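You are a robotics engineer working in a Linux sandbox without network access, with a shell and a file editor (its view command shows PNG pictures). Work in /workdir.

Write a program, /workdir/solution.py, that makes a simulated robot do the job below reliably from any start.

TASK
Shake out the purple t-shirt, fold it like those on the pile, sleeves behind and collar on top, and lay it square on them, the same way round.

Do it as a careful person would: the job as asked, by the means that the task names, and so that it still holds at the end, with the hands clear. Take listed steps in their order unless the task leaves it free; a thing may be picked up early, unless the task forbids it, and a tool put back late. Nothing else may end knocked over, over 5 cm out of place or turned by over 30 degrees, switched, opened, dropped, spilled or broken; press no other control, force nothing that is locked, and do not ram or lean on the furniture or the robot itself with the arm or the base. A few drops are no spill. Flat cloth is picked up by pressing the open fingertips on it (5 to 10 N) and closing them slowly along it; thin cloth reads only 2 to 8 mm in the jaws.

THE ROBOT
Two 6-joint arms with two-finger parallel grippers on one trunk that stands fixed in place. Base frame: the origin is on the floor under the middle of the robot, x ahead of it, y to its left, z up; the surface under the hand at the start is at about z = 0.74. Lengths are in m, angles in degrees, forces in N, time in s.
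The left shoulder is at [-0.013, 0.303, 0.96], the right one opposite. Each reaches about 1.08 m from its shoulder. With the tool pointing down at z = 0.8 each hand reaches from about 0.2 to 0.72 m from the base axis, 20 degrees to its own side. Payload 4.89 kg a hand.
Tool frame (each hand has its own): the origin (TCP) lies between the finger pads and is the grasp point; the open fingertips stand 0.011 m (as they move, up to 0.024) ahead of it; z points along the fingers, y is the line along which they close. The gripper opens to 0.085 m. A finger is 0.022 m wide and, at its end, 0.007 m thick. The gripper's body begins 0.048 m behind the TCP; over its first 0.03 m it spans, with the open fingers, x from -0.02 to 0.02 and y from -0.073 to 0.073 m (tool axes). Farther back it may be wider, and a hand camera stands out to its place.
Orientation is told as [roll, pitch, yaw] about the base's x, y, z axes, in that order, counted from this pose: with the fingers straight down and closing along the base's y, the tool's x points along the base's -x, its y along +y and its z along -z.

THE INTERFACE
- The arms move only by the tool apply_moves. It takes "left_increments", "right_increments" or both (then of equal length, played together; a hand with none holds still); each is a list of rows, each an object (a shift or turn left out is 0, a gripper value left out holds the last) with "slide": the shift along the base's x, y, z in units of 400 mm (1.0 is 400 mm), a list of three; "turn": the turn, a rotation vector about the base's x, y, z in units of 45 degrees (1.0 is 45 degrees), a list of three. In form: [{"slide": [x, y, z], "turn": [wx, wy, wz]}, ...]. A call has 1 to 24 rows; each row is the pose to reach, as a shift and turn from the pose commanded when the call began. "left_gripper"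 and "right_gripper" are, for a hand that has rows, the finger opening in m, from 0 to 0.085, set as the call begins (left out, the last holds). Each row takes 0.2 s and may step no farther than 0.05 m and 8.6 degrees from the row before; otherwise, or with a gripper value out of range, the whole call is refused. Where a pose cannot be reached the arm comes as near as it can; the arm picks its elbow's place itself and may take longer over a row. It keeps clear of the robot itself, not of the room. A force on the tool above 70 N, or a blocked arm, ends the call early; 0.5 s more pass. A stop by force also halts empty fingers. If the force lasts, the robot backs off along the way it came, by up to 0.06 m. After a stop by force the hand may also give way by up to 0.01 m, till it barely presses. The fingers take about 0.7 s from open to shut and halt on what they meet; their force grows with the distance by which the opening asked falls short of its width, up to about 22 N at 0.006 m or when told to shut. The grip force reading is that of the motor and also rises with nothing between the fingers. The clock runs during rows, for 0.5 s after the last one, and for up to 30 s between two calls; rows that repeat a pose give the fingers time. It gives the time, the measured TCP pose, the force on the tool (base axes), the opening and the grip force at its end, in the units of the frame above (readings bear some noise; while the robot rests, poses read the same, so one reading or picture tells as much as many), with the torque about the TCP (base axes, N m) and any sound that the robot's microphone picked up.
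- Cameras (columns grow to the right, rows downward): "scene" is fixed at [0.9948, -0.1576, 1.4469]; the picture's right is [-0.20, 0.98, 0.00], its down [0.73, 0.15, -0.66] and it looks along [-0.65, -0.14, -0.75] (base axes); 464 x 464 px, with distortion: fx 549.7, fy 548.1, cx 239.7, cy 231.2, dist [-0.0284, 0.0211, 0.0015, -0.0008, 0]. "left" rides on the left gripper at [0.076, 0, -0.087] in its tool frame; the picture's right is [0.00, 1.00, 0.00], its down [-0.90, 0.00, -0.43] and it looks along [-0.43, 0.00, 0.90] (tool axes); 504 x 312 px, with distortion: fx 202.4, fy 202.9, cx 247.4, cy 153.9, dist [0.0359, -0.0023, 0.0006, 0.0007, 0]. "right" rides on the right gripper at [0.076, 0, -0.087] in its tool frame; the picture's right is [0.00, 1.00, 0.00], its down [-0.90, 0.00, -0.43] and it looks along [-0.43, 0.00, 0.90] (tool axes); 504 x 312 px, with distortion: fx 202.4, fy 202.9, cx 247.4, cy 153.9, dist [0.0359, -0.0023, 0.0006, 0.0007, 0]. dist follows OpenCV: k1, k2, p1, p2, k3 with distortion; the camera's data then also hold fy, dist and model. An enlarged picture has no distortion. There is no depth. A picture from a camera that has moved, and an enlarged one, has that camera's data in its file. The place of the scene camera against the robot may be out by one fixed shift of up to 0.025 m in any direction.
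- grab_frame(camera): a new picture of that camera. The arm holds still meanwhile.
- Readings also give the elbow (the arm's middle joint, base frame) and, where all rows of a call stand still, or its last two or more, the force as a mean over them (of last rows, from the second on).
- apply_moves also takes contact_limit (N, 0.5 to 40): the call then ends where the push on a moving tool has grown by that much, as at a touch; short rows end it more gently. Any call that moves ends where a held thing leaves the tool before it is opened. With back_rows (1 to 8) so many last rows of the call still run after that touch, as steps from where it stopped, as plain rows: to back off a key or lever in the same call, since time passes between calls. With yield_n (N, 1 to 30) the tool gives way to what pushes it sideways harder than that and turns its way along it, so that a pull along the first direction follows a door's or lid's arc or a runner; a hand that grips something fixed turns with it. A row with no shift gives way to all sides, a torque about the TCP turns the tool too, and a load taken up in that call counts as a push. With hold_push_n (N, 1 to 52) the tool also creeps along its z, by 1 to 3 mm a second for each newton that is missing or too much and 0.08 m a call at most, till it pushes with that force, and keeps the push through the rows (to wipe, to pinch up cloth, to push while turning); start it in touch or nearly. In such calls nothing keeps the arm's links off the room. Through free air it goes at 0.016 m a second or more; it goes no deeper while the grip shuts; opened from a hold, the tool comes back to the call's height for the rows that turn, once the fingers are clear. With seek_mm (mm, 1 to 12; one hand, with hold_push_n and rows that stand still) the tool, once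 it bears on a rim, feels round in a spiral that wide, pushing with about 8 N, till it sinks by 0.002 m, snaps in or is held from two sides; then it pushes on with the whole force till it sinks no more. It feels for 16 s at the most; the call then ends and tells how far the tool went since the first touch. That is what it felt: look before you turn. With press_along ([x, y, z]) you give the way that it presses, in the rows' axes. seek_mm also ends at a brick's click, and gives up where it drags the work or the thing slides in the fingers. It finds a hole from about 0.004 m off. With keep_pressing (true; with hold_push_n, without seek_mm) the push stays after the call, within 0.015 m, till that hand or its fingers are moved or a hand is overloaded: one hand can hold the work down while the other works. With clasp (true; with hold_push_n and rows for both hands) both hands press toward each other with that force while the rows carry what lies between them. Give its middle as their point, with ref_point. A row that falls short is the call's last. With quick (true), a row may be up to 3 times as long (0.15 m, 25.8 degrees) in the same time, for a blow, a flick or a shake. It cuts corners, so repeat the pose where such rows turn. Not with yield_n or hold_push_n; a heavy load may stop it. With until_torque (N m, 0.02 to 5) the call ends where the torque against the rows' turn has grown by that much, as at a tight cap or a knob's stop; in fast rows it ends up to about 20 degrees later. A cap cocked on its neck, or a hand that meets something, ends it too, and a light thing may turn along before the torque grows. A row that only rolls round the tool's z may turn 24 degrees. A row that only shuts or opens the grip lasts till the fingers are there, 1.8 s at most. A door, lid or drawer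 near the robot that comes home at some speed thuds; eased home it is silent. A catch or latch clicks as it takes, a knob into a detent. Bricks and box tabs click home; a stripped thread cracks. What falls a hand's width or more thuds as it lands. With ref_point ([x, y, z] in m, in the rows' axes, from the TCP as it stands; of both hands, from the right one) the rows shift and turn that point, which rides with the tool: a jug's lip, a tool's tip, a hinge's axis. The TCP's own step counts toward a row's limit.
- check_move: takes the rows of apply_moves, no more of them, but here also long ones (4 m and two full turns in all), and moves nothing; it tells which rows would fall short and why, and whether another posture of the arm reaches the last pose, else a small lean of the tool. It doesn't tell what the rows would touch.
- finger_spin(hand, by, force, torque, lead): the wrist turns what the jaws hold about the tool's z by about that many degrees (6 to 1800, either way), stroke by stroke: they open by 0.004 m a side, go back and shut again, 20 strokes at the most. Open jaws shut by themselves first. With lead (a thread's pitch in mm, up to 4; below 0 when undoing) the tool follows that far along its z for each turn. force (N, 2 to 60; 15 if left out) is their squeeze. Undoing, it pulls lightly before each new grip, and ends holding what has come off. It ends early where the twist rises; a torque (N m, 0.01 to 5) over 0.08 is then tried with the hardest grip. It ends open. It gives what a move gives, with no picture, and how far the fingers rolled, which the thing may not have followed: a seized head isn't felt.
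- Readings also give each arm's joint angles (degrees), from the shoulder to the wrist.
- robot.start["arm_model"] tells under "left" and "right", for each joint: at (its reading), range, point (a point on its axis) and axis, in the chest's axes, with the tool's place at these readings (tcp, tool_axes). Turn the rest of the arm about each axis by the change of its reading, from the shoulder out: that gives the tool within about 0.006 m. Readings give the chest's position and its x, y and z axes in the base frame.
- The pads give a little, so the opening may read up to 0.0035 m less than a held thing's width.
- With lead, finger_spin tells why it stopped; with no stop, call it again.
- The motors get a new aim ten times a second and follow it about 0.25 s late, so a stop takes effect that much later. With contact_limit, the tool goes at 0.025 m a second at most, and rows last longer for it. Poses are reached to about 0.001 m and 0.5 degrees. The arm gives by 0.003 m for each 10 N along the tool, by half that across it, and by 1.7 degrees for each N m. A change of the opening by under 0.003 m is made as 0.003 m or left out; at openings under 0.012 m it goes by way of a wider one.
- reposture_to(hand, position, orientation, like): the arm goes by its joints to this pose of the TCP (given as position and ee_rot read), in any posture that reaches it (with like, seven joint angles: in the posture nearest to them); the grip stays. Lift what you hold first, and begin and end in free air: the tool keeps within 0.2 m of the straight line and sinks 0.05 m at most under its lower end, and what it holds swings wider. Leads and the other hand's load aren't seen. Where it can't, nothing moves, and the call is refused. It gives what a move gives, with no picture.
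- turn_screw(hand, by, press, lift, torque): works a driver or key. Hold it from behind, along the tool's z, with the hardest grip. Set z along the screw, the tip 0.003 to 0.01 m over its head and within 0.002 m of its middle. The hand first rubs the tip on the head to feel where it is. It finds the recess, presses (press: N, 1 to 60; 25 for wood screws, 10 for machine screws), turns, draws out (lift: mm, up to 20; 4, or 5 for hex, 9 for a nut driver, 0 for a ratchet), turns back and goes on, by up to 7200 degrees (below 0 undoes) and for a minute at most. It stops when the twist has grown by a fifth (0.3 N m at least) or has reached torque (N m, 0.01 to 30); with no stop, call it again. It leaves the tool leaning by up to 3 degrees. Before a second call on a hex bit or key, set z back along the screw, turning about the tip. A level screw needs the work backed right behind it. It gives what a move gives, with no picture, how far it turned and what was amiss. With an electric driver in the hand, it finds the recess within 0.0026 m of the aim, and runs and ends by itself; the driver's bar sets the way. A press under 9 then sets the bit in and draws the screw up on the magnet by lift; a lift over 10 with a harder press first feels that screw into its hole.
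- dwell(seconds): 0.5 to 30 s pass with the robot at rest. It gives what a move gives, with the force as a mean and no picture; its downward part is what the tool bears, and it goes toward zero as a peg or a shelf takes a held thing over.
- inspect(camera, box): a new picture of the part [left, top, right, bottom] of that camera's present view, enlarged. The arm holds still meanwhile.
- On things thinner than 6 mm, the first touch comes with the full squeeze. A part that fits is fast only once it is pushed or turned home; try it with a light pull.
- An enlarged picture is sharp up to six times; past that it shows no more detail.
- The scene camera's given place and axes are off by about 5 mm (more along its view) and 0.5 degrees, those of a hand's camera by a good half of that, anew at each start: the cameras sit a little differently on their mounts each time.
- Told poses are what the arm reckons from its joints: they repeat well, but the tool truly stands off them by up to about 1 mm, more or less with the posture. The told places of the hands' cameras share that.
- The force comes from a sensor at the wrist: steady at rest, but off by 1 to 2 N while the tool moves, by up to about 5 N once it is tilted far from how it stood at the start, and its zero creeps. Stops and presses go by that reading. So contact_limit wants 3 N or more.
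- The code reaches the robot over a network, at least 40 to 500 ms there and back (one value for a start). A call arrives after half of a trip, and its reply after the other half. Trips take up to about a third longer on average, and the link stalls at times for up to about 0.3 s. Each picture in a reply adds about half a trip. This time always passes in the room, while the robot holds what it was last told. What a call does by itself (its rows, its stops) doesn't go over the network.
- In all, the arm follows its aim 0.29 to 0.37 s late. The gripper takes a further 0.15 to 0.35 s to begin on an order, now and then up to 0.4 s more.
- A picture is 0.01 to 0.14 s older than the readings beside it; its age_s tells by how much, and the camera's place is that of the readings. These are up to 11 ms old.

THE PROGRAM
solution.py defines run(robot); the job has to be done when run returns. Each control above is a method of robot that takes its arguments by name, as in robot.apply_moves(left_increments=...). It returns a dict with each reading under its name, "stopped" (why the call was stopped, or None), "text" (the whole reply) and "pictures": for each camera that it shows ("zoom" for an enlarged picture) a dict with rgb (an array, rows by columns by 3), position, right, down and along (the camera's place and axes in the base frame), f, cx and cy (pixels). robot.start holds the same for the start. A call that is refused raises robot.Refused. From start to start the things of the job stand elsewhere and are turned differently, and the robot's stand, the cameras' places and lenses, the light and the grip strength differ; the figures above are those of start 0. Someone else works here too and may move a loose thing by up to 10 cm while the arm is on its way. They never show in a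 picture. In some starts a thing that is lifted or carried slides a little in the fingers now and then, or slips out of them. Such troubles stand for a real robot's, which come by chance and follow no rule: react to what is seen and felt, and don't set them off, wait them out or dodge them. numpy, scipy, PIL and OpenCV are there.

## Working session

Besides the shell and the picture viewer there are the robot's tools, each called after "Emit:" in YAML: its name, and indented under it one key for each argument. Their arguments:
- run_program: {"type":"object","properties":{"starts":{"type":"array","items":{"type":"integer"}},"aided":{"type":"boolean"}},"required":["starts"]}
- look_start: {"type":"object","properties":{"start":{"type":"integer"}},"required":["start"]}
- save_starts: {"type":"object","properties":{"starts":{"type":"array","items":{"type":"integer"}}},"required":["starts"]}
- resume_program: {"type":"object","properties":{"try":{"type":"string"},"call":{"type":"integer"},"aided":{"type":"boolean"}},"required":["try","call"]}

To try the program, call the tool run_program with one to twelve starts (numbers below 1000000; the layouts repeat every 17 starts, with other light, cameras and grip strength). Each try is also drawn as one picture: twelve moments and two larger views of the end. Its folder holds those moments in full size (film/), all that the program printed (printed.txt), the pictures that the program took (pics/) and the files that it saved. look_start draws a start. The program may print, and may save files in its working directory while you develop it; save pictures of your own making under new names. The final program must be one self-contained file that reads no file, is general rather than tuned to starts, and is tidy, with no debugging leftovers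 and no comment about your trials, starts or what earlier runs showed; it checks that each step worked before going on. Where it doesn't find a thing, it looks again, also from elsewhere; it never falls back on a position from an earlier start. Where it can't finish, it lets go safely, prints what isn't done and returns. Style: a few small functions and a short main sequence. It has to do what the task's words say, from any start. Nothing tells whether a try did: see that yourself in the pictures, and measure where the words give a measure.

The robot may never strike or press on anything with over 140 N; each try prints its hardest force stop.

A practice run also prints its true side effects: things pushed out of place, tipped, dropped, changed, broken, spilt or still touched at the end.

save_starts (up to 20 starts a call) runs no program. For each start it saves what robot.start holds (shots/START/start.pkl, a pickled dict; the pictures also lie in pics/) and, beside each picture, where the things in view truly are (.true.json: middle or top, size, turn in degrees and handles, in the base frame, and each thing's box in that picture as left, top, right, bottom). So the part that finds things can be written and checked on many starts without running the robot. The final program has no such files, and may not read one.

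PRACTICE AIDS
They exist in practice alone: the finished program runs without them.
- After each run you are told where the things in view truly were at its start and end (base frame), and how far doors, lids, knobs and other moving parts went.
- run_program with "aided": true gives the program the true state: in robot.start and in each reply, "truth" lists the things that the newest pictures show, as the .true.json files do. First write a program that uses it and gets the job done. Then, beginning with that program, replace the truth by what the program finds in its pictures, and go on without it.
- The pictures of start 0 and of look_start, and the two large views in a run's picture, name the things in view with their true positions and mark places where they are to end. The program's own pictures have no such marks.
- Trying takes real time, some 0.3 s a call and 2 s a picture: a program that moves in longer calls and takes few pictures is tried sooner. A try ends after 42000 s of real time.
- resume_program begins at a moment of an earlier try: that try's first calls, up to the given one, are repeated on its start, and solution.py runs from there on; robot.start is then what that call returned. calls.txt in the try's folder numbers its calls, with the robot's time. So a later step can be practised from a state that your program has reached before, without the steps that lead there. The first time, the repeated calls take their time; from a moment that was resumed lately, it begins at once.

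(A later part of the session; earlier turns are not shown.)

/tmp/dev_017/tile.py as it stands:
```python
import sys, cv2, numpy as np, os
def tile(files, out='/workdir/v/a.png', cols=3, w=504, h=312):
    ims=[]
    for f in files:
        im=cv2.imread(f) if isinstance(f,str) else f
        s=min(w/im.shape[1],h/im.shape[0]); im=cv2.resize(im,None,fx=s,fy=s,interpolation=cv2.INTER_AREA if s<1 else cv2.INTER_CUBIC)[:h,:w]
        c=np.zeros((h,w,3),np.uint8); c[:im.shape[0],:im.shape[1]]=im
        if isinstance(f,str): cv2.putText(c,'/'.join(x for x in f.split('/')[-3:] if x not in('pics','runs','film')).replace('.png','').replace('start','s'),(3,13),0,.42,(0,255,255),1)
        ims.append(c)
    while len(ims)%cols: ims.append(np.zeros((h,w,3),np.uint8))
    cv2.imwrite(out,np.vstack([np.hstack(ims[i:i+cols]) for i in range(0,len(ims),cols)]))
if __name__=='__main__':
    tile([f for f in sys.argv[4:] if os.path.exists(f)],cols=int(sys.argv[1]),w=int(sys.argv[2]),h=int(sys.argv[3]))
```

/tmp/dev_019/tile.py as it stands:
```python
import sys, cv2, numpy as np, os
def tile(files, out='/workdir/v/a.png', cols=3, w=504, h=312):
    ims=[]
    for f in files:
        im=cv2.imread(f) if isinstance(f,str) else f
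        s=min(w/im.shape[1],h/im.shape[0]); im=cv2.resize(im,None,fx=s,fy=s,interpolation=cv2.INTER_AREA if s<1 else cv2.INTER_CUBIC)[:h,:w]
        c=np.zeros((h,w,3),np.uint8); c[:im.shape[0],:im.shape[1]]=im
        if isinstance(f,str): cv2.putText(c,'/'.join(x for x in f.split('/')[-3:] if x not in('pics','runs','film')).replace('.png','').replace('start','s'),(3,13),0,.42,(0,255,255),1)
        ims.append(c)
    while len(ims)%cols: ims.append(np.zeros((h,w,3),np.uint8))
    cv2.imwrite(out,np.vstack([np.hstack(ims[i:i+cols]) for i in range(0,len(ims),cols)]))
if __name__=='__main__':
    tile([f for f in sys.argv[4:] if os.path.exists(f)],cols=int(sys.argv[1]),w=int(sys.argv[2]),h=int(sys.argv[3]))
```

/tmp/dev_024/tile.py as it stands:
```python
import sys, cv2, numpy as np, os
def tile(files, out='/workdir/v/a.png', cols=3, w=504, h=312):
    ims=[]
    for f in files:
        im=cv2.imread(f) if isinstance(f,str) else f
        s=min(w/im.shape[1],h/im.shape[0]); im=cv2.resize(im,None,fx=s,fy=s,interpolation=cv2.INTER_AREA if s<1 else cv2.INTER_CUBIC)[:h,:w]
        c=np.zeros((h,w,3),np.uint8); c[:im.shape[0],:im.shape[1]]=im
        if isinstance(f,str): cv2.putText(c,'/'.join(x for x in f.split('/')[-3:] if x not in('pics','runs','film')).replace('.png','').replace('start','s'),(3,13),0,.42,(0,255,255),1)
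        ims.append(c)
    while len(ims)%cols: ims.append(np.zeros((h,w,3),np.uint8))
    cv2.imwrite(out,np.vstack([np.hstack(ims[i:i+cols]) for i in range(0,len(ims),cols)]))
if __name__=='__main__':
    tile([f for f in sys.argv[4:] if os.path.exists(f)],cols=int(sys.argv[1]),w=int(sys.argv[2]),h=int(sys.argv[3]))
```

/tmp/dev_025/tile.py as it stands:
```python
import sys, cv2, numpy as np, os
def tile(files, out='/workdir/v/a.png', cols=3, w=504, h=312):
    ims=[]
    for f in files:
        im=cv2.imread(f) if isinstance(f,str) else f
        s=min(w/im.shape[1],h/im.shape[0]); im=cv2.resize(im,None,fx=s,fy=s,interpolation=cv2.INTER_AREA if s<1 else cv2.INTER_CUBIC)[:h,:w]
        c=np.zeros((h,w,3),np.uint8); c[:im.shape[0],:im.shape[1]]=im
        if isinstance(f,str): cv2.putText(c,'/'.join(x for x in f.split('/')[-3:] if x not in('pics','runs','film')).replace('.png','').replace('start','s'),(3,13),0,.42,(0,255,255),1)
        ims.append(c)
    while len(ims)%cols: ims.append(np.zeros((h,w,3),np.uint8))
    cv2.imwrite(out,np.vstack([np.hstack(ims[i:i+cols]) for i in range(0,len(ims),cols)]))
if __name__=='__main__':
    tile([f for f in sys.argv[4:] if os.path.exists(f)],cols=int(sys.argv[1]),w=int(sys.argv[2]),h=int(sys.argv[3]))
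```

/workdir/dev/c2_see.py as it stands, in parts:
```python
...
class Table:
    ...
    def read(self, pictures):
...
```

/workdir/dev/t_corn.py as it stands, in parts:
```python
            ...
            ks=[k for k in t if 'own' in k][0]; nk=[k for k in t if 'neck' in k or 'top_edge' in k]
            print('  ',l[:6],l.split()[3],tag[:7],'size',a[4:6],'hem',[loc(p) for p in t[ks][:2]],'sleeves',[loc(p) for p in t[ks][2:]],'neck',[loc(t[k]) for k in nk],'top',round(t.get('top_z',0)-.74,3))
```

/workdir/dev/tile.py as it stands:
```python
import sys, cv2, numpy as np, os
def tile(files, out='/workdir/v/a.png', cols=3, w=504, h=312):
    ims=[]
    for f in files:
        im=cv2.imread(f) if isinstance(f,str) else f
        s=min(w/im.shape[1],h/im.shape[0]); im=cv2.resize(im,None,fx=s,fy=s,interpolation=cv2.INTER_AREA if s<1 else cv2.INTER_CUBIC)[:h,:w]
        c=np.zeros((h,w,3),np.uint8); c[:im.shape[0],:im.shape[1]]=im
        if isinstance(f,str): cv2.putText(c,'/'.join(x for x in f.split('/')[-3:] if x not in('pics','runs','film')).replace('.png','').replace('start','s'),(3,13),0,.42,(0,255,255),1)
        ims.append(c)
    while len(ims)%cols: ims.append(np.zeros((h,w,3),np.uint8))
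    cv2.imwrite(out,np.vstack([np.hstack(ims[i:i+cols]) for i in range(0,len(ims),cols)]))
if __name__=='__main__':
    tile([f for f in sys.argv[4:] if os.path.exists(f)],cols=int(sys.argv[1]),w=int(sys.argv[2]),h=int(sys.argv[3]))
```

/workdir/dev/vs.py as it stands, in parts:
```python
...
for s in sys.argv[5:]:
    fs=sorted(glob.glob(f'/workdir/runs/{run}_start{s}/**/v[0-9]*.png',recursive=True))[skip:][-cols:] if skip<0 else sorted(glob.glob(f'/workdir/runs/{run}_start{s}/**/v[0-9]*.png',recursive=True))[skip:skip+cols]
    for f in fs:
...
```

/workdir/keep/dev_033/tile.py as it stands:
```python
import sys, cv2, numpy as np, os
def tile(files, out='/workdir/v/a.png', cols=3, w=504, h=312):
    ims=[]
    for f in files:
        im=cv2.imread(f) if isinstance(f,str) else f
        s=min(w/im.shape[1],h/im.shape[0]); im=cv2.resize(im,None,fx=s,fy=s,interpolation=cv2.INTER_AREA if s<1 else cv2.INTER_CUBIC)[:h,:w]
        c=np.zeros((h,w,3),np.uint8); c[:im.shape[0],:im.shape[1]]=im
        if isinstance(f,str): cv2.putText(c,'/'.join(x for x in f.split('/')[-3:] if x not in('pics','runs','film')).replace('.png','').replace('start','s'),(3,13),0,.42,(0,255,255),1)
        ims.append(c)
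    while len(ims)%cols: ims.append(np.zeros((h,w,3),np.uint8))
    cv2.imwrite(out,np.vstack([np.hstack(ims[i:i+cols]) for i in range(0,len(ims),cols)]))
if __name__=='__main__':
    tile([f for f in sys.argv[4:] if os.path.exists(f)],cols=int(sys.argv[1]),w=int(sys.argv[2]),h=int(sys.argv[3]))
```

View /workdir/v/a.png

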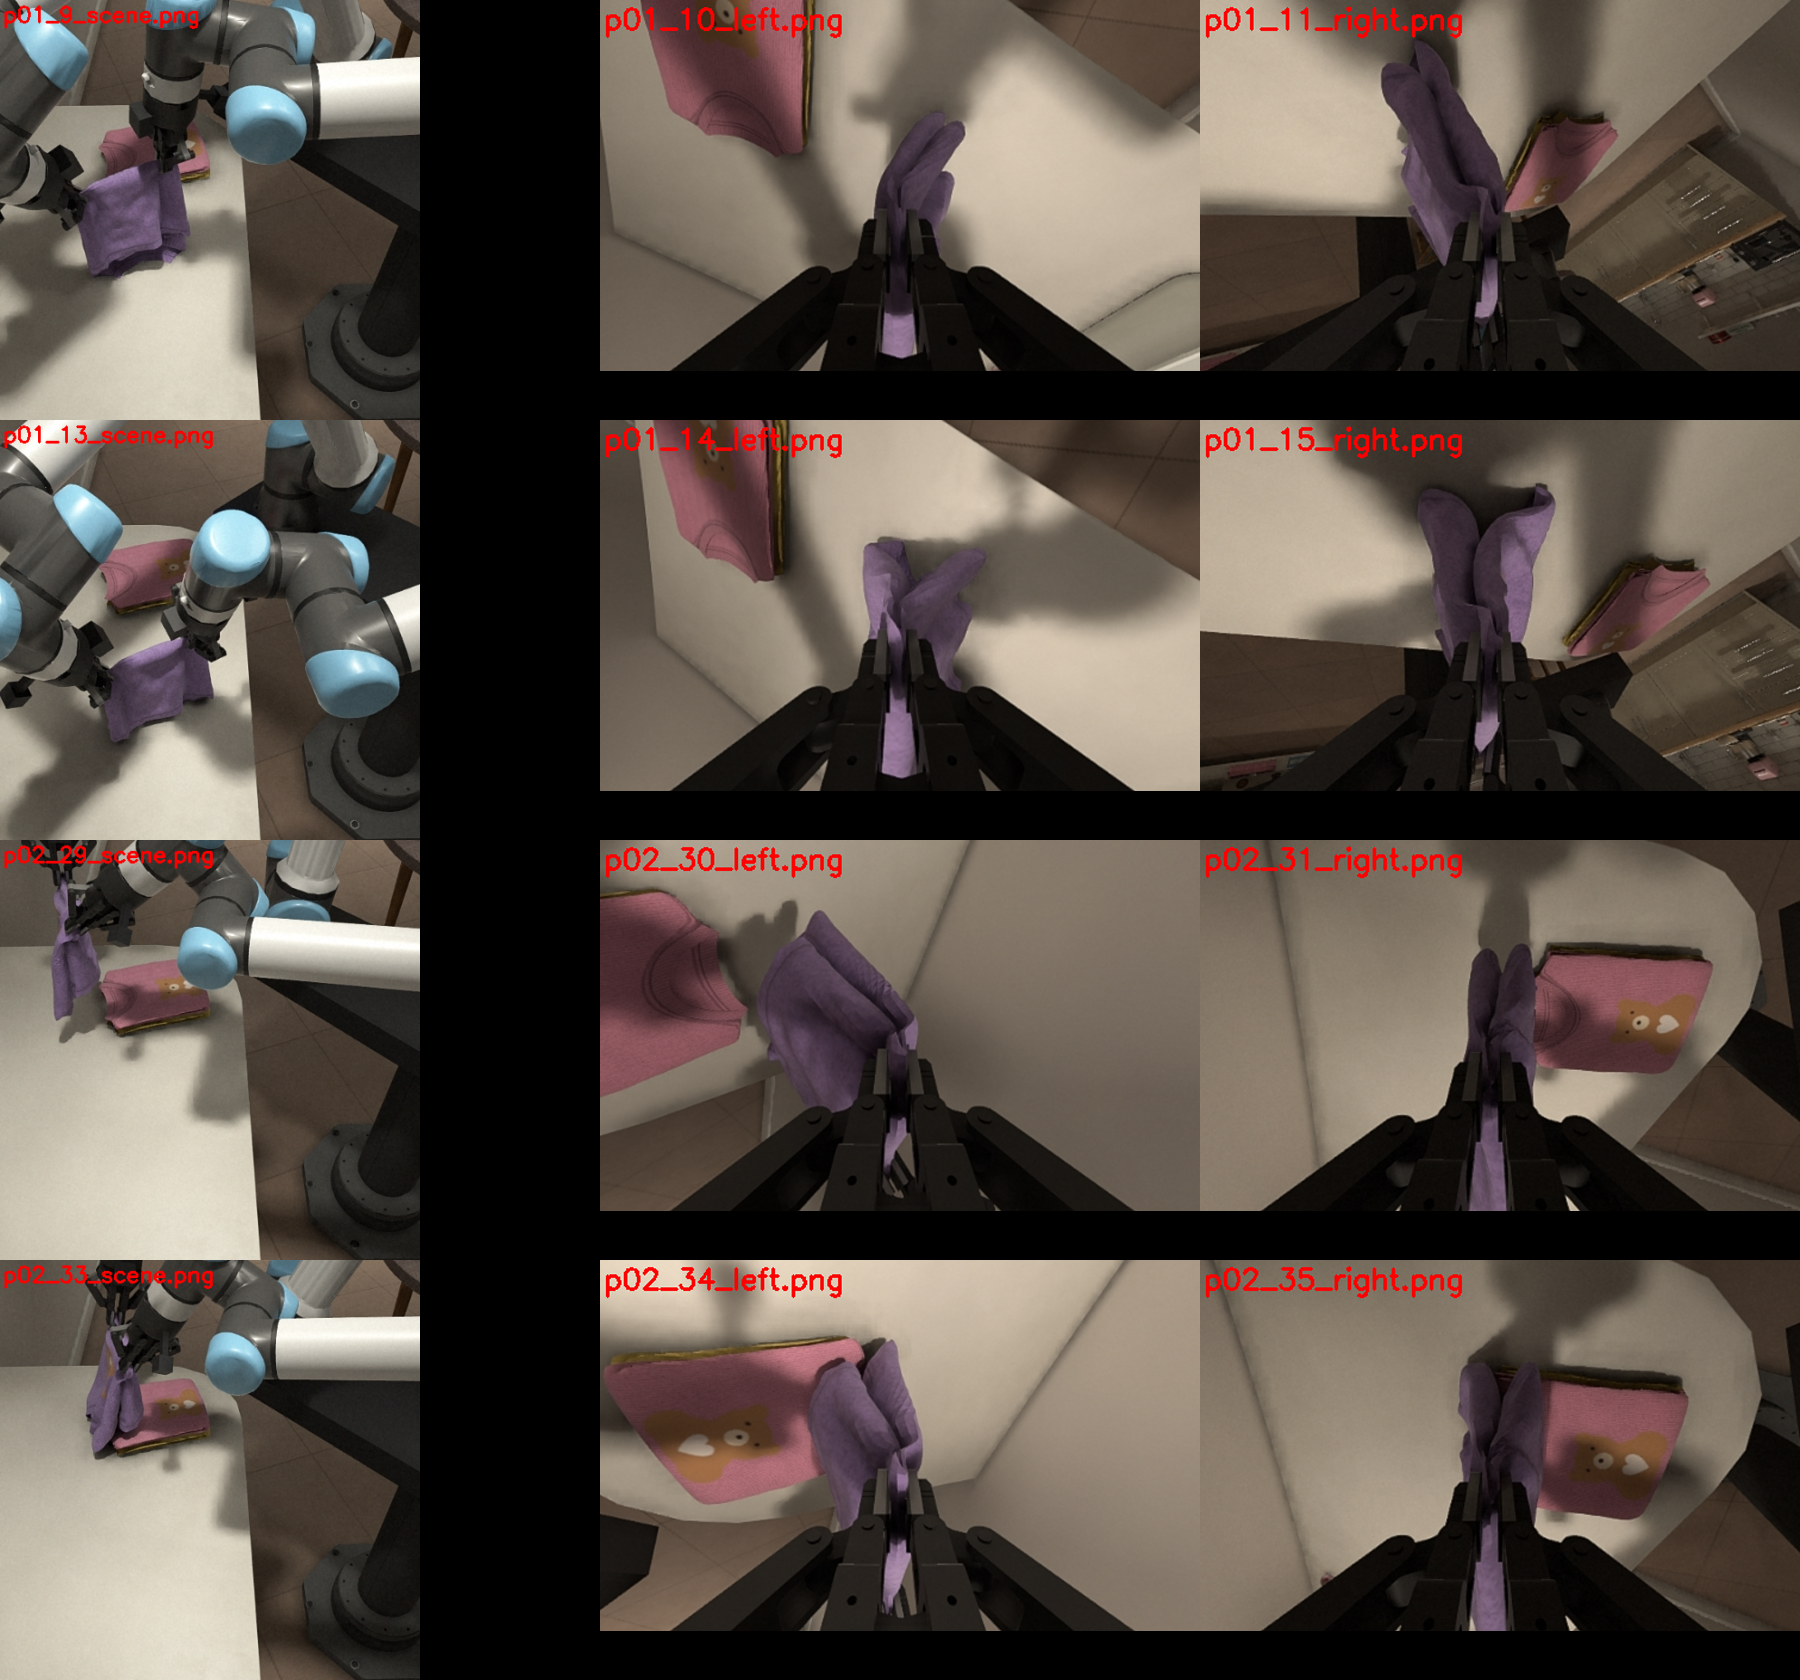

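```bash
cd /workdir; python3 - <<'E'
s=open('dev/t_corn.py').read()
s=s.replace("""'top',round(t.get('top_z',0)-.74,3))""","""'top',round(t.get('top_z',0)-.74,3),'box',np.array([loc(p) for p in t['corners']])[:,:2].tolist(),t['lies_open'])""").replace("""'sleeves',[loc(p) for p in t[ks][2:]],""","")
open('dev/t_corn.py','w').write(s)
E
python3 dev/t_corn.py 033 | cut -c1-220; grep -h -m1 "see pink" runs/033_start73/log.txt; grep -h "  strip" runs/033_*/log.txt
```

```text
033_start65
    216.1 9 fold_in size [0.19, 0.216] hem [[-56, 101, 14], [46, 84, 15]] neck [[4, 111, 2]] top 0.044 box [[-95, -93], [-84, 102], [91, 107], [93, -107]] 0.28
    277.7 10 lay_on_ size [0.201, 0.23] hem [[72, 60, 9], [-87, 35, 14]] neck [[8, 115, 3]] top 0.053 box [[98, 109], [102, -92], [-81, -102], [-70, 115]] 0.31
    329.8 11 push_pi size [0.21, 0.237] hem [[54, 42, 46], [-109, 14, 30]] neck [[5, 120, 43]] top 0.088 box [[-93, 107], [95, 110], [103, -104], [-83, -98]] 0.33
    669.0 26 fold_in size [0.186, 0.224] hem [[-57, 82, 27], [55, 58, 11]] neck [[-5, 113, 6]] top 0.067 box [[-91, -108], [-83, 106], [73, 117], [99, -101]] 0.28
033_start67
    388.4 13 fold_in size [0.181, 0.222] hem [[-68, 74, 36], [78, 63, 17]] neck [[-11, 111, 2]] top 0.064 box [[-97, -104], [-90, 107], [77, 111], [88, -109]] 0.29
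    461.6 14 lay_on_ size [0.214, 0.215] hem [[119, 46, 2], [-101, 16, 5]] neck [[13, 105, 3]] top 0.057 box [[-96, -101], [-67, 120], [86, 109], [99, -98]] 0.31
    511.7 15 lay_on_ size [0.199, 0.227] hem [[64, 80, 49], [-109, -32, 2]] neck [[7, 127, 35]] top 0.078 box [[-101, 106], [87, 123], [106, -89], [-81, -119]] 0.34
033_start68
033_start70
    260.4 9 fold_in size [0.182, 0.207] hem [[-36, 95, 16], [33, 84, 9]] neck [[-3, 103, 2]] top 0.044 box [[-91, -104], [-83, 99], [82, 99], [86, -105]] 0.27
    327.5 10 lay_on_ size [0.177, 0.219] hem [[51, 79, 4], [-46, 64, 9]] neck [[9, 114, 2]] top 0.039 box [[90, 105], [88, -98], [-91, -100], [-80, 114]] 0.29
    406.7 11 push_pi size [0.202, 0.216] hem [[58, 81, 44], [-95, 70, 45]] neck [[17, 113, 43]] top 0.084 box [[-113, 99], [97, 107], [87, -105], [-80, -99]] 0.31
    437.9 12 push_pi size [0.202, 0.216] hem [[57, 80, 44], [-96, 68, 45]] neck [[15, 112, 43]] top 0.084 box [[-115, 97], [95, 105], [87, -106], [-81, -102]] 0.31
033_start71
    357.8 15 fold_in size [0.186, 0.225] hem [[-62, -40, 44], [78, -27, 38]] neck [[3, 121, 2]] top 0.048 box [[82, 123], [93, -109], [-90, -95], [-49, 127]] 0.29
    425.4 16 lay_on_ size [0.185, 0.229] hem [[83, 39, 7], [-95, 20, 8]] neck [[5, 100, 2]] top 0.054 box [[-94, -88], [-76, 107], [88, 109], [81, -91]] 0.29
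    478.2 17 lay_on_ size [0.195, 0.225] hem [[110, 14, 3], [-106, -11, 30]] neck [[7, 117, 23]] top 0.085 box [[105, 99], [80, -112], [-92, -105], [-91, 114]] 0.33
033_start72
    291.8 11 fold_in size [0.185, 0.211] hem [[-50, 67, 43], [47, 62, 30]] neck [[6, 104, 2]] top 0.049 box [[92, 100], [97, -105], [-87, -96], [-92, 85]] 0.27
    353.8 12 lay_on_ size [0.191, 0.207] hem [[73, 75, 6], [-45, 49, 8]] neck [[-5, 88, 2]] top 0.044 box [[-98, -96], [-86, 111], [89, 110], [82, -86]] 0.27
    413.8 13 push_pi size [0.197, 0.208] hem [[75, 93, 50], [-61, 67, 56]] neck [[1, 119, 33]] top 0.08 box [[-88, 117], [107, 102], [85, -92], [-96, -96]] 0.3
    433.8 14 push_pi size [0.196, 0.207] hem [[73, 95, 50], [-63, 67, 56]] neck [[-2, 119, 32]] top 0.08 box [[-97, 110], [105, 104], [85, -90], [-95, -97]] 0.3
033_start73
    243.0 9 fold_in size [0.181, 0.213] hem [[-39, 89, 11], [67, 85, 17]] neck [[6, 108, 2]] top 0.05 box [[94, 104], [93, -105], [-92, -103], [-92, 96]] 0.28
    295.9 10 lay_on_ size [0.186, 0.223] hem [[49, 66, 7], [-87, 59, 11]] neck [[8, 113, 6]] top 0.039 box [[-82, -103], [-72, 122], [90, 108], [95, -96]] 0.29
    338.1 11 lay_on_ size [0.205, 0.222] hem [[54, 68, 47], [-99, 22, 2]] neck [[16, 120, 43]] top 0.078 box [[-103, 108], [111, 101], [102, -104], [-81, -95]] 0.33
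    586.0 21 fold_in size [0.191, 0.219] hem [[-89, 70, 30], [52, 73, 28]] neck [[-11, 110, 2]] top 0.049 box [[-96, -104], [-97, 99], [75, 93], [95, -105]] 0.29
    623.8 22 lay_on_ size [0.201, 0.234] hem [[94, 39, 20], [-100, 33, 19]] neck [[12, 124, 43]] top 0.093 box [[-65, 118], [102, 110], [92, -101], [-89, -102]] 0.33
033_start75
    391.2 12 fold_in size [0.186, 0.212] hem [[-44, 84, 10], [58, 92, 18]] neck [[10, 112, 2]] top 0.046 box [[-88, 103], [93, 107], [98, -91], [-88, -100]] 0.28
    461.7 13 lay_on_ size [0.186, 0.216] hem [[52, 69, 5], [-79, 65, 11]] neck [[-18, 108, 2]] top 0.037 box [[-91, -100], [-92, 117], [81, 100], [89, -100]] 0.28
    501.2 14 lay_on_ size [0.197, 0.217] hem [[42, 60, 53], [-50, 91, 49]] neck [[-5, 118, 43]] top 0.075 box [[-100, 112], [95, 105], [88, -107], [-88, -96]] 0.31
033_start76
    315.0 14 fold_in size [0.197, 0.214] hem [[-34, 29, 54], [48, 43, 59]] neck [[9, 104, 2]] top 0.062 box [[97, -105], [-89, -91], [-71, 97], [89, 96]] 0.28
    361.5 15 lay_on_ size [0.213, 0.222] hem [[90, 64, 43], [-66, 56, 47]] neck [[-18, 118, 43]] top 0.085 box [[-74, 123], [96, 92], [90, -92], [-111, -93]] 0.33
    677.2 25 fold_in size [0.182, 0.222] hem [[-49, 68, 33], [38, 68, 18]] neck [[3, 112, 2]] top 0.065 box [[-87, 101], [92, 103], [98, -100], [-90, -104]] 0.29
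033_start77
    246.1 10 fold_in size [0.193, 0.211] hem [[-53, 73, 37], [22, 85, 11]] neck [[5, 97, 4]] top 0.055 box [[92, -109], [-93, -106], [-82, 84], [96, 81]] 0.28
    300.5 11 push_pi size [0.205, 0.228] hem [[109, 40, 2], [-61, 70, 49]] neck [[-4, 121, 43]] top 0.089 box [[-58, 132], [85, 106], [101, -90], [-96, -94]] 0.32
    314.1 12 push_pi size [0.205, 0.231] hem [[113, 33, 2], [-56, 72, 47]] neck [[4, 120, 43]] top 0.086 box [[92, 102], [98, -97], [-98, -92], [-50, 134]] 0.33
    588.1 23 fold_in size [0.199, 0.212] hem [[-23, 71, 11], [56, 93, 11]] neck [[16, 99, 3]] top 0.042 box [[92, 82], [92, -112], [-103, -102], [-93, 83]] 0.29
    645.5 24 push_pi size [0.205, 0.232] hem [[68, 62, 43], [-76, 65, 40]] neck [[-11, 119, 43]] top 0.094 box [[98, 103], [99, -104], [-95, -93], [-67, 121]] 0.32
    658.0 25 push_pi size [0.205, 0.231] hem [[69, 64, 43], [-76, 65, 40]] neck [[-12, 120, 43]] top 0.093 box [[98, 105], [99, -102], [-94, -93], [-66, 122]] 0.32
033_start78
    235.5 8 fold_in size [0.195, 0.228] hem [[-52, 72, 29], [62, 67, 31]] neck [[-4, 121, 2]] top 0.056 box [[51, 136], [82, -96], [-88, -108], [-99, 104]] 0.3
    304.2 9 lay_on_ size [0.214, 0.227] hem [[66, 53, 8], [-87, 19, 2]] neck [[19, 88, 2]] top 0.054 box [[-85, -95], [-98, 94], [112, 107], [87, -102]] 0.32
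    376.9 10 lay_on_ size [0.225, 0.236] hem [[59, 53, 14], [-112, -14, -23]] neck [[37, 87, 8]] top 0.057 box [[98, 107], [98, -107], [-89, -104], [-106, 107]] 0.34
033_start79
    248.5 10 fold_in size [0.199, 0.213] hem [[-73, 92, 16], [82, 78, 19]] neck [[-14, 108, 2]] top 0.046 box [[-102, 99], [75, 106], [92, -98], [-102, -102]] 0.29
    310.3 11 lay_on_ size [0.218, 0.219] hem [[102, 72, 9], [-98, 46, 7]] neck [[27, 111, 8]] top 0.043 box [[113, 110], [108, -94], [-81, -97], [-70, 112]] 0.32
  15.6   see pink 1 call 10 [0.58, -0.249] area 0.0363 emblem 52 whole True {'centre': [0.585, -0.243, 0.771], 'size': [0.189, 0.229, 0.021], 'yaw': -71.0, 'tilt': 0, 'foot_top_z': [0.761, 0.782]}
 195.3   strip [0.558, -0.545] 44.7 [[-0.094, 0.093], [-0.098, 0.093], [-0.094, 0.092], [-0.091, 0.092], [-0.091, 0.09]]
 638.1   strip [0.558, -0.541] 46.5 [[-0.081, 0.087], [-0.093, 0.09], [-0.094, 0.09], [-0.088, 0.088], [-0.084, 0.086]]
 364.0   strip [0.62, -0.455] 57.6 [[-0.075, 0.082], [-0.079, 0.086], [-0.089, 0.089], [-0.087, 0.088], [-0.086, 0.085]]
 229.2   strip [0.539, -0.55] 44.4 [[-0.089, 0.089], [-0.09, 0.091], [-0.086, 0.088], [-0.082, 0.084], [-0.081, 0.08]]
 265.1   strip [0.508, 0.263] -27.4 [[-0.104, 0.091], [-0.088, 0.098], [-0.077, 0.092], [-0.074, 0.085], [-0.084, 0.082]]
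 287.6   strip [0.503, 0.256] -26.0 [[-0.102, 0.097], [-0.091, 0.101], [-0.081, 0.096], [-0.076, 0.086], [-0.079, 0.079]]
 311.0   strip [0.501, 0.254] -26.0 [[-0.099, 0.1], [-0.094, 0.1], [-0.083, 0.096], [-0.079, 0.086], [-0.076, 0.079]]
 333.4   strip [0.503, 0.254] -27.2 [[-0.1, 0.099], [-0.095, 0.099], [-0.084, 0.096], [-0.084, 0.085], [-0.07, 0.08]]
 265.9   strip [0.895, -0.297] -142.7 [[-0.076, 0.075], [-0.087, 0.089], [-0.094, 0.095], [-0.091, 0.093], [-0.093, 0.091]]
 215.7   strip [0.427, 0.096] -1.1 [[-0.08, 0.088], [-0.094, 0.092], [-0.093, 0.09], [-0.091, 0.09], [-0.091, 0.091]]
 563.0   strip [0.911, 0.074] 170.9 [[-0.096, 0.093], [-0.097, 0.097], [-0.094, 0.092], [-0.09, 0.09], [-0.088, 0.09]]
 366.3   strip [0.462, 0.162] 2.1 [[-0.088, 0.091], [-0.092, 0.09], [-0.088, 0.091], [-0.086, 0.089], [-0.088, 0.088]]
 276.7   strip [0.906, -0.274] -147.7 [[-0.082, 0.086], [-0.087, 0.094], [-0.094, 0.095], [-0.091, 0.091], [-0.088, 0.087]]
 279.7   strip [0.903, -0.276] -147.8 [[-0.082, 0.086], [-0.086, 0.093], [-0.093, 0.094], [-0.09, 0.09], [-0.087, 0.085]]
 282.8   strip [0.903, -0.276] -147.9 [[-0.082, 0.086], [-0.087, 0.093], [-0.093, 0.094], [-0.09, 0.091], [-0.087, 0.086]]
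 285.7   strip [0.904, -0.275] -147.8 [[-0.082, 0.086], [-0.087, 0.093], [-0.093, 0.094], [-0.09, 0.09], [-0.087, 0.086]]
 640.7   strip [0.487, -0.539] 36.2 [[-0.082, 0.076], [-0.081, 0.087], [-0.087, 0.094], [-0.089, 0.09], [-0.09, 0.091]]
 219.0   strip [0.904, -0.221] -146.0 [[-0.082, 0.081], [-0.095, 0.088], [-0.097, 0.09], [-0.095, 0.093], [-0.094, 0.093]]
 556.9   strip [0.882, -0.219] -132.5 [[-0.096, 0.089], [-0.092, 0.095], [-0.096, 0.099], [-0.098, 0.098], [-0.099, 0.098]]
 206.0   strip [0.623, 0.362] -61.3 [[-0.084, 0.094], [-0.1, 0.088], [-0.1, 0.065], [-0.097, 0.087], [-0.094, 0.106]]
 222.9   strip [0.548, -0.509] 45.6 [[-0.101, 0.095], [-0.09, 0.099], [-0.089, 0.099], [-0.09, 0.094], [-0.091, 0.089]]
```

```bash
cd /workdir; python3 - <<'E'
import sys,glob,os; sys.path.insert(0,'dev')
from tile import *
ims=[]
for d in sorted(glob.glob('runs/033_*')):
    fs=sorted(glob.glob(d+'/v[0-9]*.png'))
    for a,b in zip(fs,fs[1:]):
        if 'side' in a and 'half' in b:
            im=cv2.imread(a)[40:-40,40:-40]; im=np.clip(im*(215/max(60,np.percentile(im,90))),0,255).astype(np.uint8); cv2.putText(im,d[-2:]+' '+os.path.basename(a)[1:3],(3,24),0,.8,(0,0,255),2); ims.append(im)
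tile(ims,cols=5,w=390,h=390)
E
```

```text
(no output)
```

View /workdir/v/a.png

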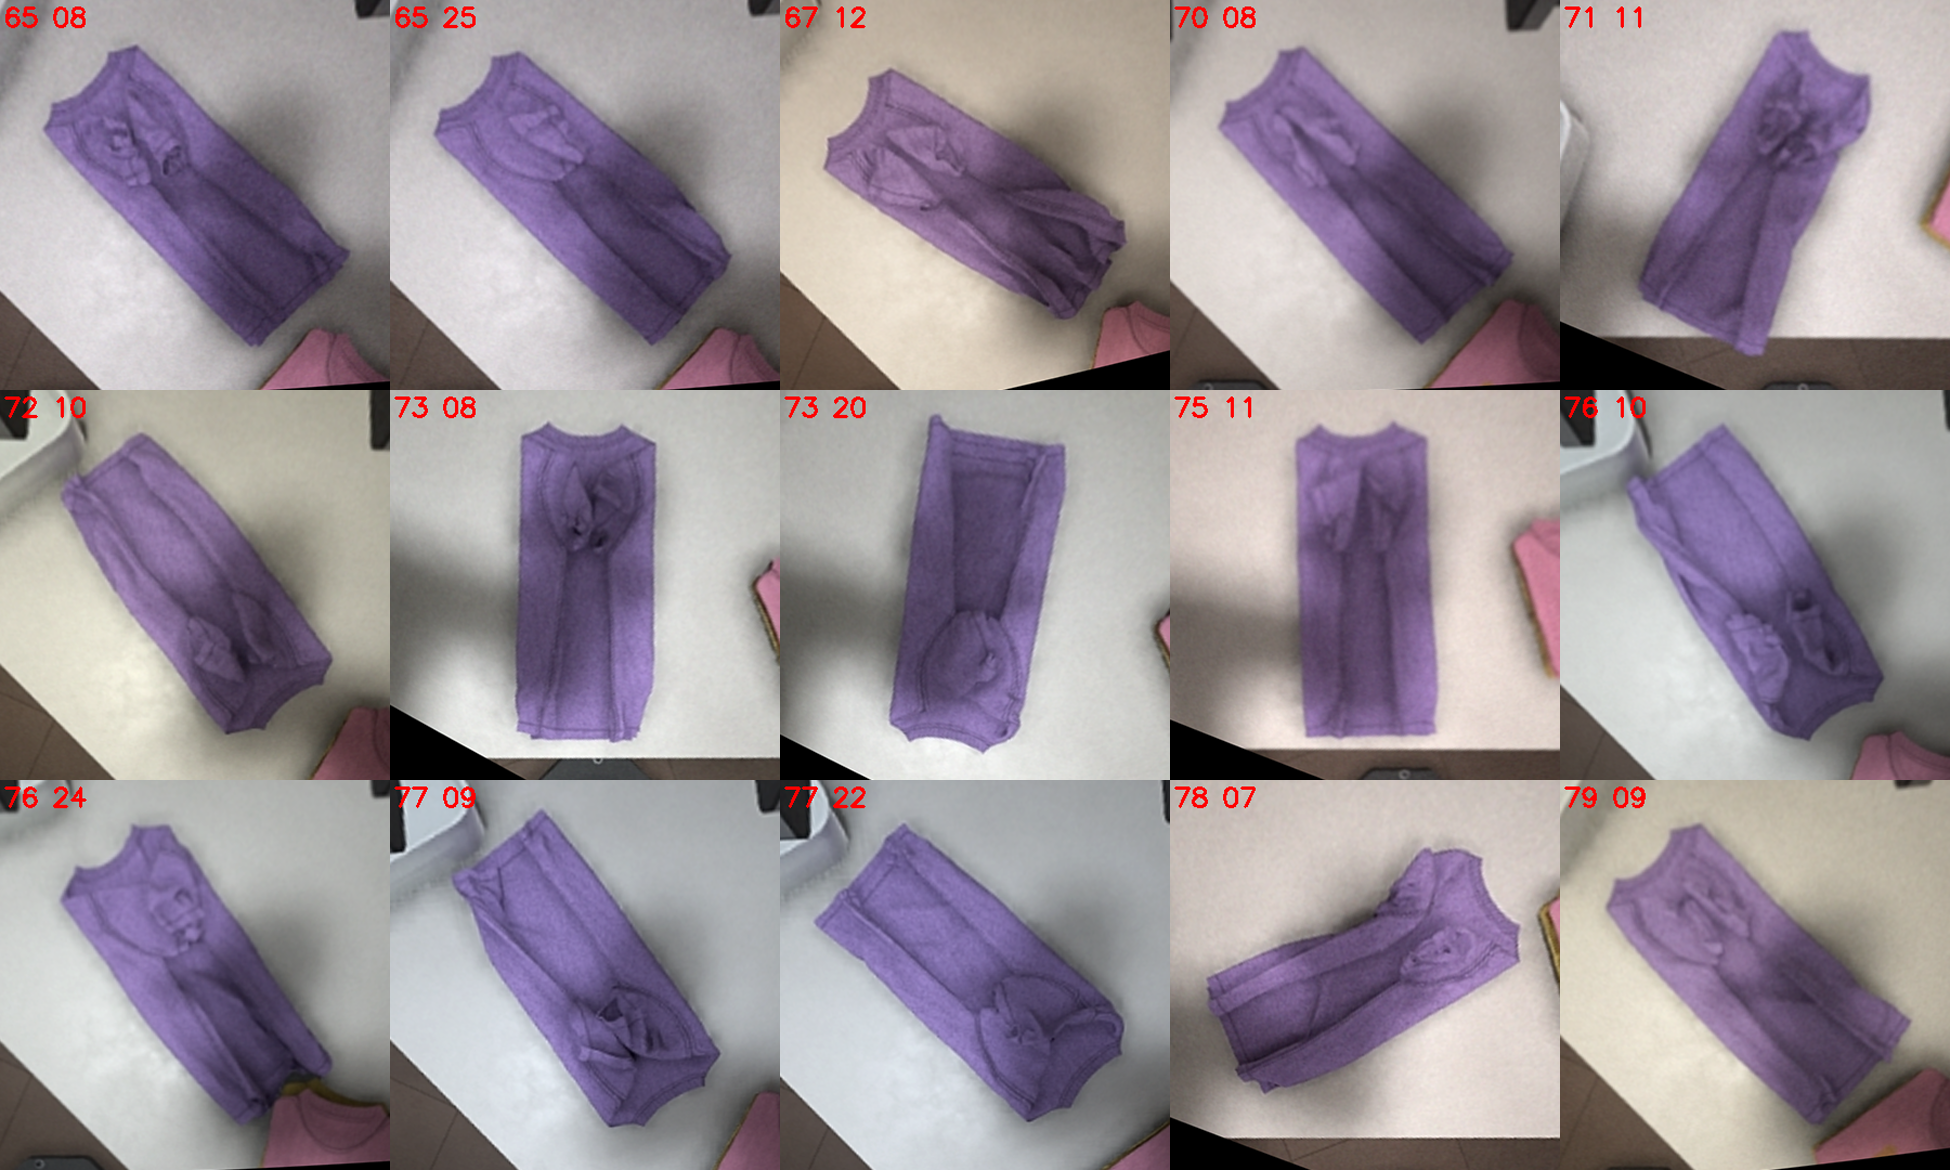

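```bash
cd /workdir; for s in 77 70 72 65; do echo == $s; grep -E "push|  pile |see pink|lay_on|PRINT" runs/033_start$s/log.txt | sed -E "s/area.*'centre': (\[[^]]*\]).*'yaw': ([-0-9.]+).*/ TRUE \1 \2/" | cut -c1-200; done; awk '$2>298 && $2<316' runs/033_start77/poses.txt | cut -c1-330
```

```text
== 77
  14.8   see pink 1 call 10 [0.442, -0.6]  TRUE [0.452, -0.6, 0.771] -121.0
  14.8   pile [0.441, -0.599] -31.7
 248.5   see pink 10 call 100 [0.442, -0.6]  TRUE [0.452, -0.6, 0.771] -121.0
 248.5   pile [0.441, -0.599] -30.8
 248.5 lay_on_pile call 100
 248.5 push_pile call 100
 248.5   push ('right', 2, [0.575, -0.679, 0.007, 22.5, -15.0, -26.513], [0.475, -0.62, 0.007, 22.5, -15.0, -26.513])
 261.9   pile [0.364, -0.553] -30.8
 265.8   see pink 10 call 106 [0.364, -0.553]  TRUE [0.373, -0.553, 0.771] -122.0
 265.8   pile [0.363, -0.552] -30.9
 300.5 push_pile call 117
 300.5   push ('right', 73, [0.243, -0.481, 0.013, 22.5, 60.0, 70.151], [0.344, -0.541, 0.013, 22.5, 60.0, 70.151])
 309.5   pile [0.441, -0.599] -30.9
 314.1 PRINT Starting over: the shirt on the pile is off the pile's edges and askew
 590.5   see pink 23 call 232 [0.43, -0.633]  TRUE [0.438, -0.635, 0.771] -147.0
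 590.5   pile [0.429, -0.632] -55.8
 590.5 lay_on_pile call 232
 590.5 push_pile call 232
 590.5   push ('right', 2, [0.516, -0.76, 0.007, 15.0, -22.5, -35.824], [0.434, -0.64, 0.007, 15.0, -22.5, -35.824])
 602.6   pile [0.361, -0.533] -55.8
 606.5   see pink 23 call 238 [0.367, -0.531]  TRUE [0.374, -0.533, 0.771] -149.0
 606.5   pile [0.367, -0.53] -60.2
 645.5 push_pile call 251
 645.5   push ('right', 20, [0.297, -0.409, 0.007, 7.5, 22.5, -2.734], [0.369, -0.535, 0.007, 7.5, 22.5, -2.734])
 654.3   pile [0.426, -0.634] -60.2
== 70
  18.0   see pink 1 call 10 [0.416, -0.603]  TRUE [0.417, -0.608, 0.771] -134.0
  18.0   pile [0.416, -0.602] -43.2
 263.8   see pink 9 call 91 [0.416, -0.602]  TRUE [0.417, -0.608, 0.771] -134.0
 263.8   pile [0.415, -0.602] -41.8
 263.8 lay_on_pile call 91
 327.5 push_pile call 102
 327.5   push ('right', 4, [0.336, -0.702, 0.006, -15.0, -15.0, -41.819], [0.433, -0.593, 0.006, -15.0, -15.0, -41.819])
 344.0   pile [0.495, -0.512] -41.8
 346.1   push ('right', 4, [0.611, -0.616, 0.006, 15.0, -15.0, -18.563], [0.525, -0.539, 0.006, 15.0, -15.0, -18.563])
 353.7   pile [0.428, -0.452] -41.8
 358.1   see pink 10 call 112 [0.429, -0.451]  TRUE [0.432, -0.457, 0.771] -130.0
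 358.1   pile [0.429, -0.45] -40.3
 406.7 push_pile call 125
 406.7   push ('left', 18, [0.322, -0.36, 0.008, -7.5, 30.0, -70.51], [0.409, -0.433, 0.008, -7.5, 30.0, -70.51])
 418.3   pile [0.496, -0.507] -40.3
 420.4   push ('right', 4, [0.584, -0.415, 0.007, 15.0, 22.5, -1.627], [0.487, -0.529, 0.007, 15.0, 22.5, -1.627])
 433.5   pile [0.415, -0.602] -40.3
== 72
  13.8   see pink 1 call 10 [0.436, -0.666]  TRUE [0.442, -0.67, 0.771] -123.0
  13.8   pile [0.435, -0.665] -31.0
 294.0   see pink 11 call 115 [0.435, -0.666]  TRUE [0.442, -0.67, 0.771] -123.0
 294.0   pile [0.435, -0.665] -32.6
 294.0 lay_on_pile call 115
 353.8 push_pile call 126
 353.8   push ('right', 2, [0.373, -0.777, 0.007, -15.0, -22.5, -45.735], [0.451, -0.654, 0.007, -15.0, -22.5, -45.735])
 368.5   pile [0.499, -0.564] -32.6
 370.2   push ('right', 2, [0.63, -0.648, 0.007, 22.5, -15.0, -21.319], [0.532, -0.585, 0.007, 22.5, -15.0, -21.319])
 376.7   pile [0.423, -0.516] -32.6
 380.3   see pink 12 call 136 [0.419, -0.519]  TRUE [0.426, -0.523, 0.771] -127.0
 380.3   pile [0.418, -0.519] -35.5
 413.8 push_pile call 148
 413.8   push ('right', 32, [0.304, -0.438, 0.008, 7.5, 30.0, -7.114], [0.406, -0.51, 0.008, 7.5, 30.0, -7.114])
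 421.8   pile [0.498, -0.576] -35.5
 423.5   push ('right', 2, [0.579, -0.477, 0.007, 15.0, 22.5, -8.833], [0.5, -0.587, 0.007, 15.0, 22.5, -8.833])
 430.2   pile [0.435, -0.665] -35.5
 433.8 PRINT Starting over: the shirt on the pile is off the pile's edges and askew
 697.0 PRINT Not done: cap
== 65
  13.8   see pink 1 call 10 [0.401, -0.555]  TRUE [0.405, -0.557, 0.771] -134.0
  13.8   pile [0.4, -0.555] -41.6
 218.8   see pink 9 call 90 [0.401, -0.555]  TRUE [0.405, -0.557, 0.771] -134.0
 218.8   pile [0.4, -0.554] -42.5
 218.8 lay_on_pile call 90
 277.7 push_pile call 101
 277.7   push ('right', 4, [0.32, -0.654, 0.006, -15.0, -15.0, -37.721], [0.419, -0.546, 0.006, -15.0, -15.0, -37.721])
 291.0   pile [0.481, -0.466] -42.5
 294.7   see pink 10 call 107 [0.476, -0.464]  TRUE [0.48, -0.466, 0.771] -130.0
 294.7   pile [0.475, -0.463] -38.5
 329.8 push_pile call 120
 329.8   push ('right', 3, [0.561, -0.368, 0.007, 15.0, 22.5, 3.706], [0.471, -0.481, 0.007, 15.0, 22.5, 3.706])
 338.3   pile [0.402, -0.555] -38.5
 340.1 PRINT Starting over: the shirt on the pile is of another size
 671.6   see pink 26 call 263 [0.396, -0.561]  TRUE [0.4, -0.563, 0.771] -136.0
 671.6   pile [0.395, -0.56] -45.7
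 671.6 lay_on_pile call 263
 721.7 PRINT Not done: cap
115 299.3 24 ('l', [0.44, 0.44, 1.063], [-0.4, -0.1, 0.2], 0.0853, [-23.9, -18.0, 0.0, 116.7, 98.5, 89.6, -23.7]) ('r', [0.318, -0.534, 1.123], [0.1, 5.0, -23.5], 0.0853, [-50.1, -30.6, 0.0, 113.9, 78.7, 92.1, -26.4])
116 300.5 2 ('l', [0.44, 0.44, 1.063], [0.3, 0.1, 0.2], 0.0853, [-23.4, -18.0, 0.0, 116.7, 98.7, 90.3, -23.3]) ('r', [0.319, -0.534, 1.123], [0.1, 5.0, -23.6], 0.0853, [-49.9, -30.5, 0.0, 113.8, 78.8, 92.1, -26.2])
118 304.7 9 quick ('l', [0.441, 0.441, 1.063], [-0.2, 0.0, -0.3], 0.0, [-23.8, -17.9, 0.0, 116.6, 98.6, 89.8, -24.1]) ('r', [0.251, -0.461, 0.881], [1.3, 64.3, 71.2], 0.0, [6.2, -0.1, 0.0, 147.8, 104.9, 143.8, -41.7])
119 306.5 5 ('l', [0.44, 0.441, 1.063], [-0.2, 0.0, -0.3], 0.0, [-23.8, -17.9, 0.0, 116.6, 98.6, 89.8, -24.1]) ('r', [0.25, -0.461, 0.763], [1.1, 63.8, 70.7], 0.0, [5.9, 29.8, 0.0, 150.7, 138.5, 143.5, -42.2])
120 309.5 11 ('l', [0.44, 0.441, 1.063], [-0.2, 0.0, -0.3], 0.0, [-23.8, -17.9, 0.0, 116.6, 98.6, 89.8, -24.1]) ('r', [0.35, -0.522, 0.763], [1.6, 64.5, 71.0], 0.0, [-5.0, 35.1, 0.0, 141.0, 146.4, 150.2, -57.5])
121 311.5 5 ('l', [0.44, 0.441, 1.063], [-0.2, 0.0, -0.3], 0.0, [-23.8, -17.9, 0.0, 116.6, 98.6, 89.8, -24.1]) ('r', [0.338, -0.514, 0.881], [1.6, 64.3, 71.1], 0.0, [-4.0, 9.3, 0.0, 141.4, 119.9, 149.6, -56.1])
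122 314.1 9 quick ('l', [0.44, 0.44, 1.063], [0.2, 0.2, 0.2], 0.0853, [-23.5, -18.0, 0.0, 116.6, 98.6, 90.3, -23.3]) ('r', [0.399, -0.579, 1.123], [0.1, 4.9, -25.3], 0.0853, [-45.0, -16.5, 0.0, 105.8, 84.7, 91.6, -19.6])
```

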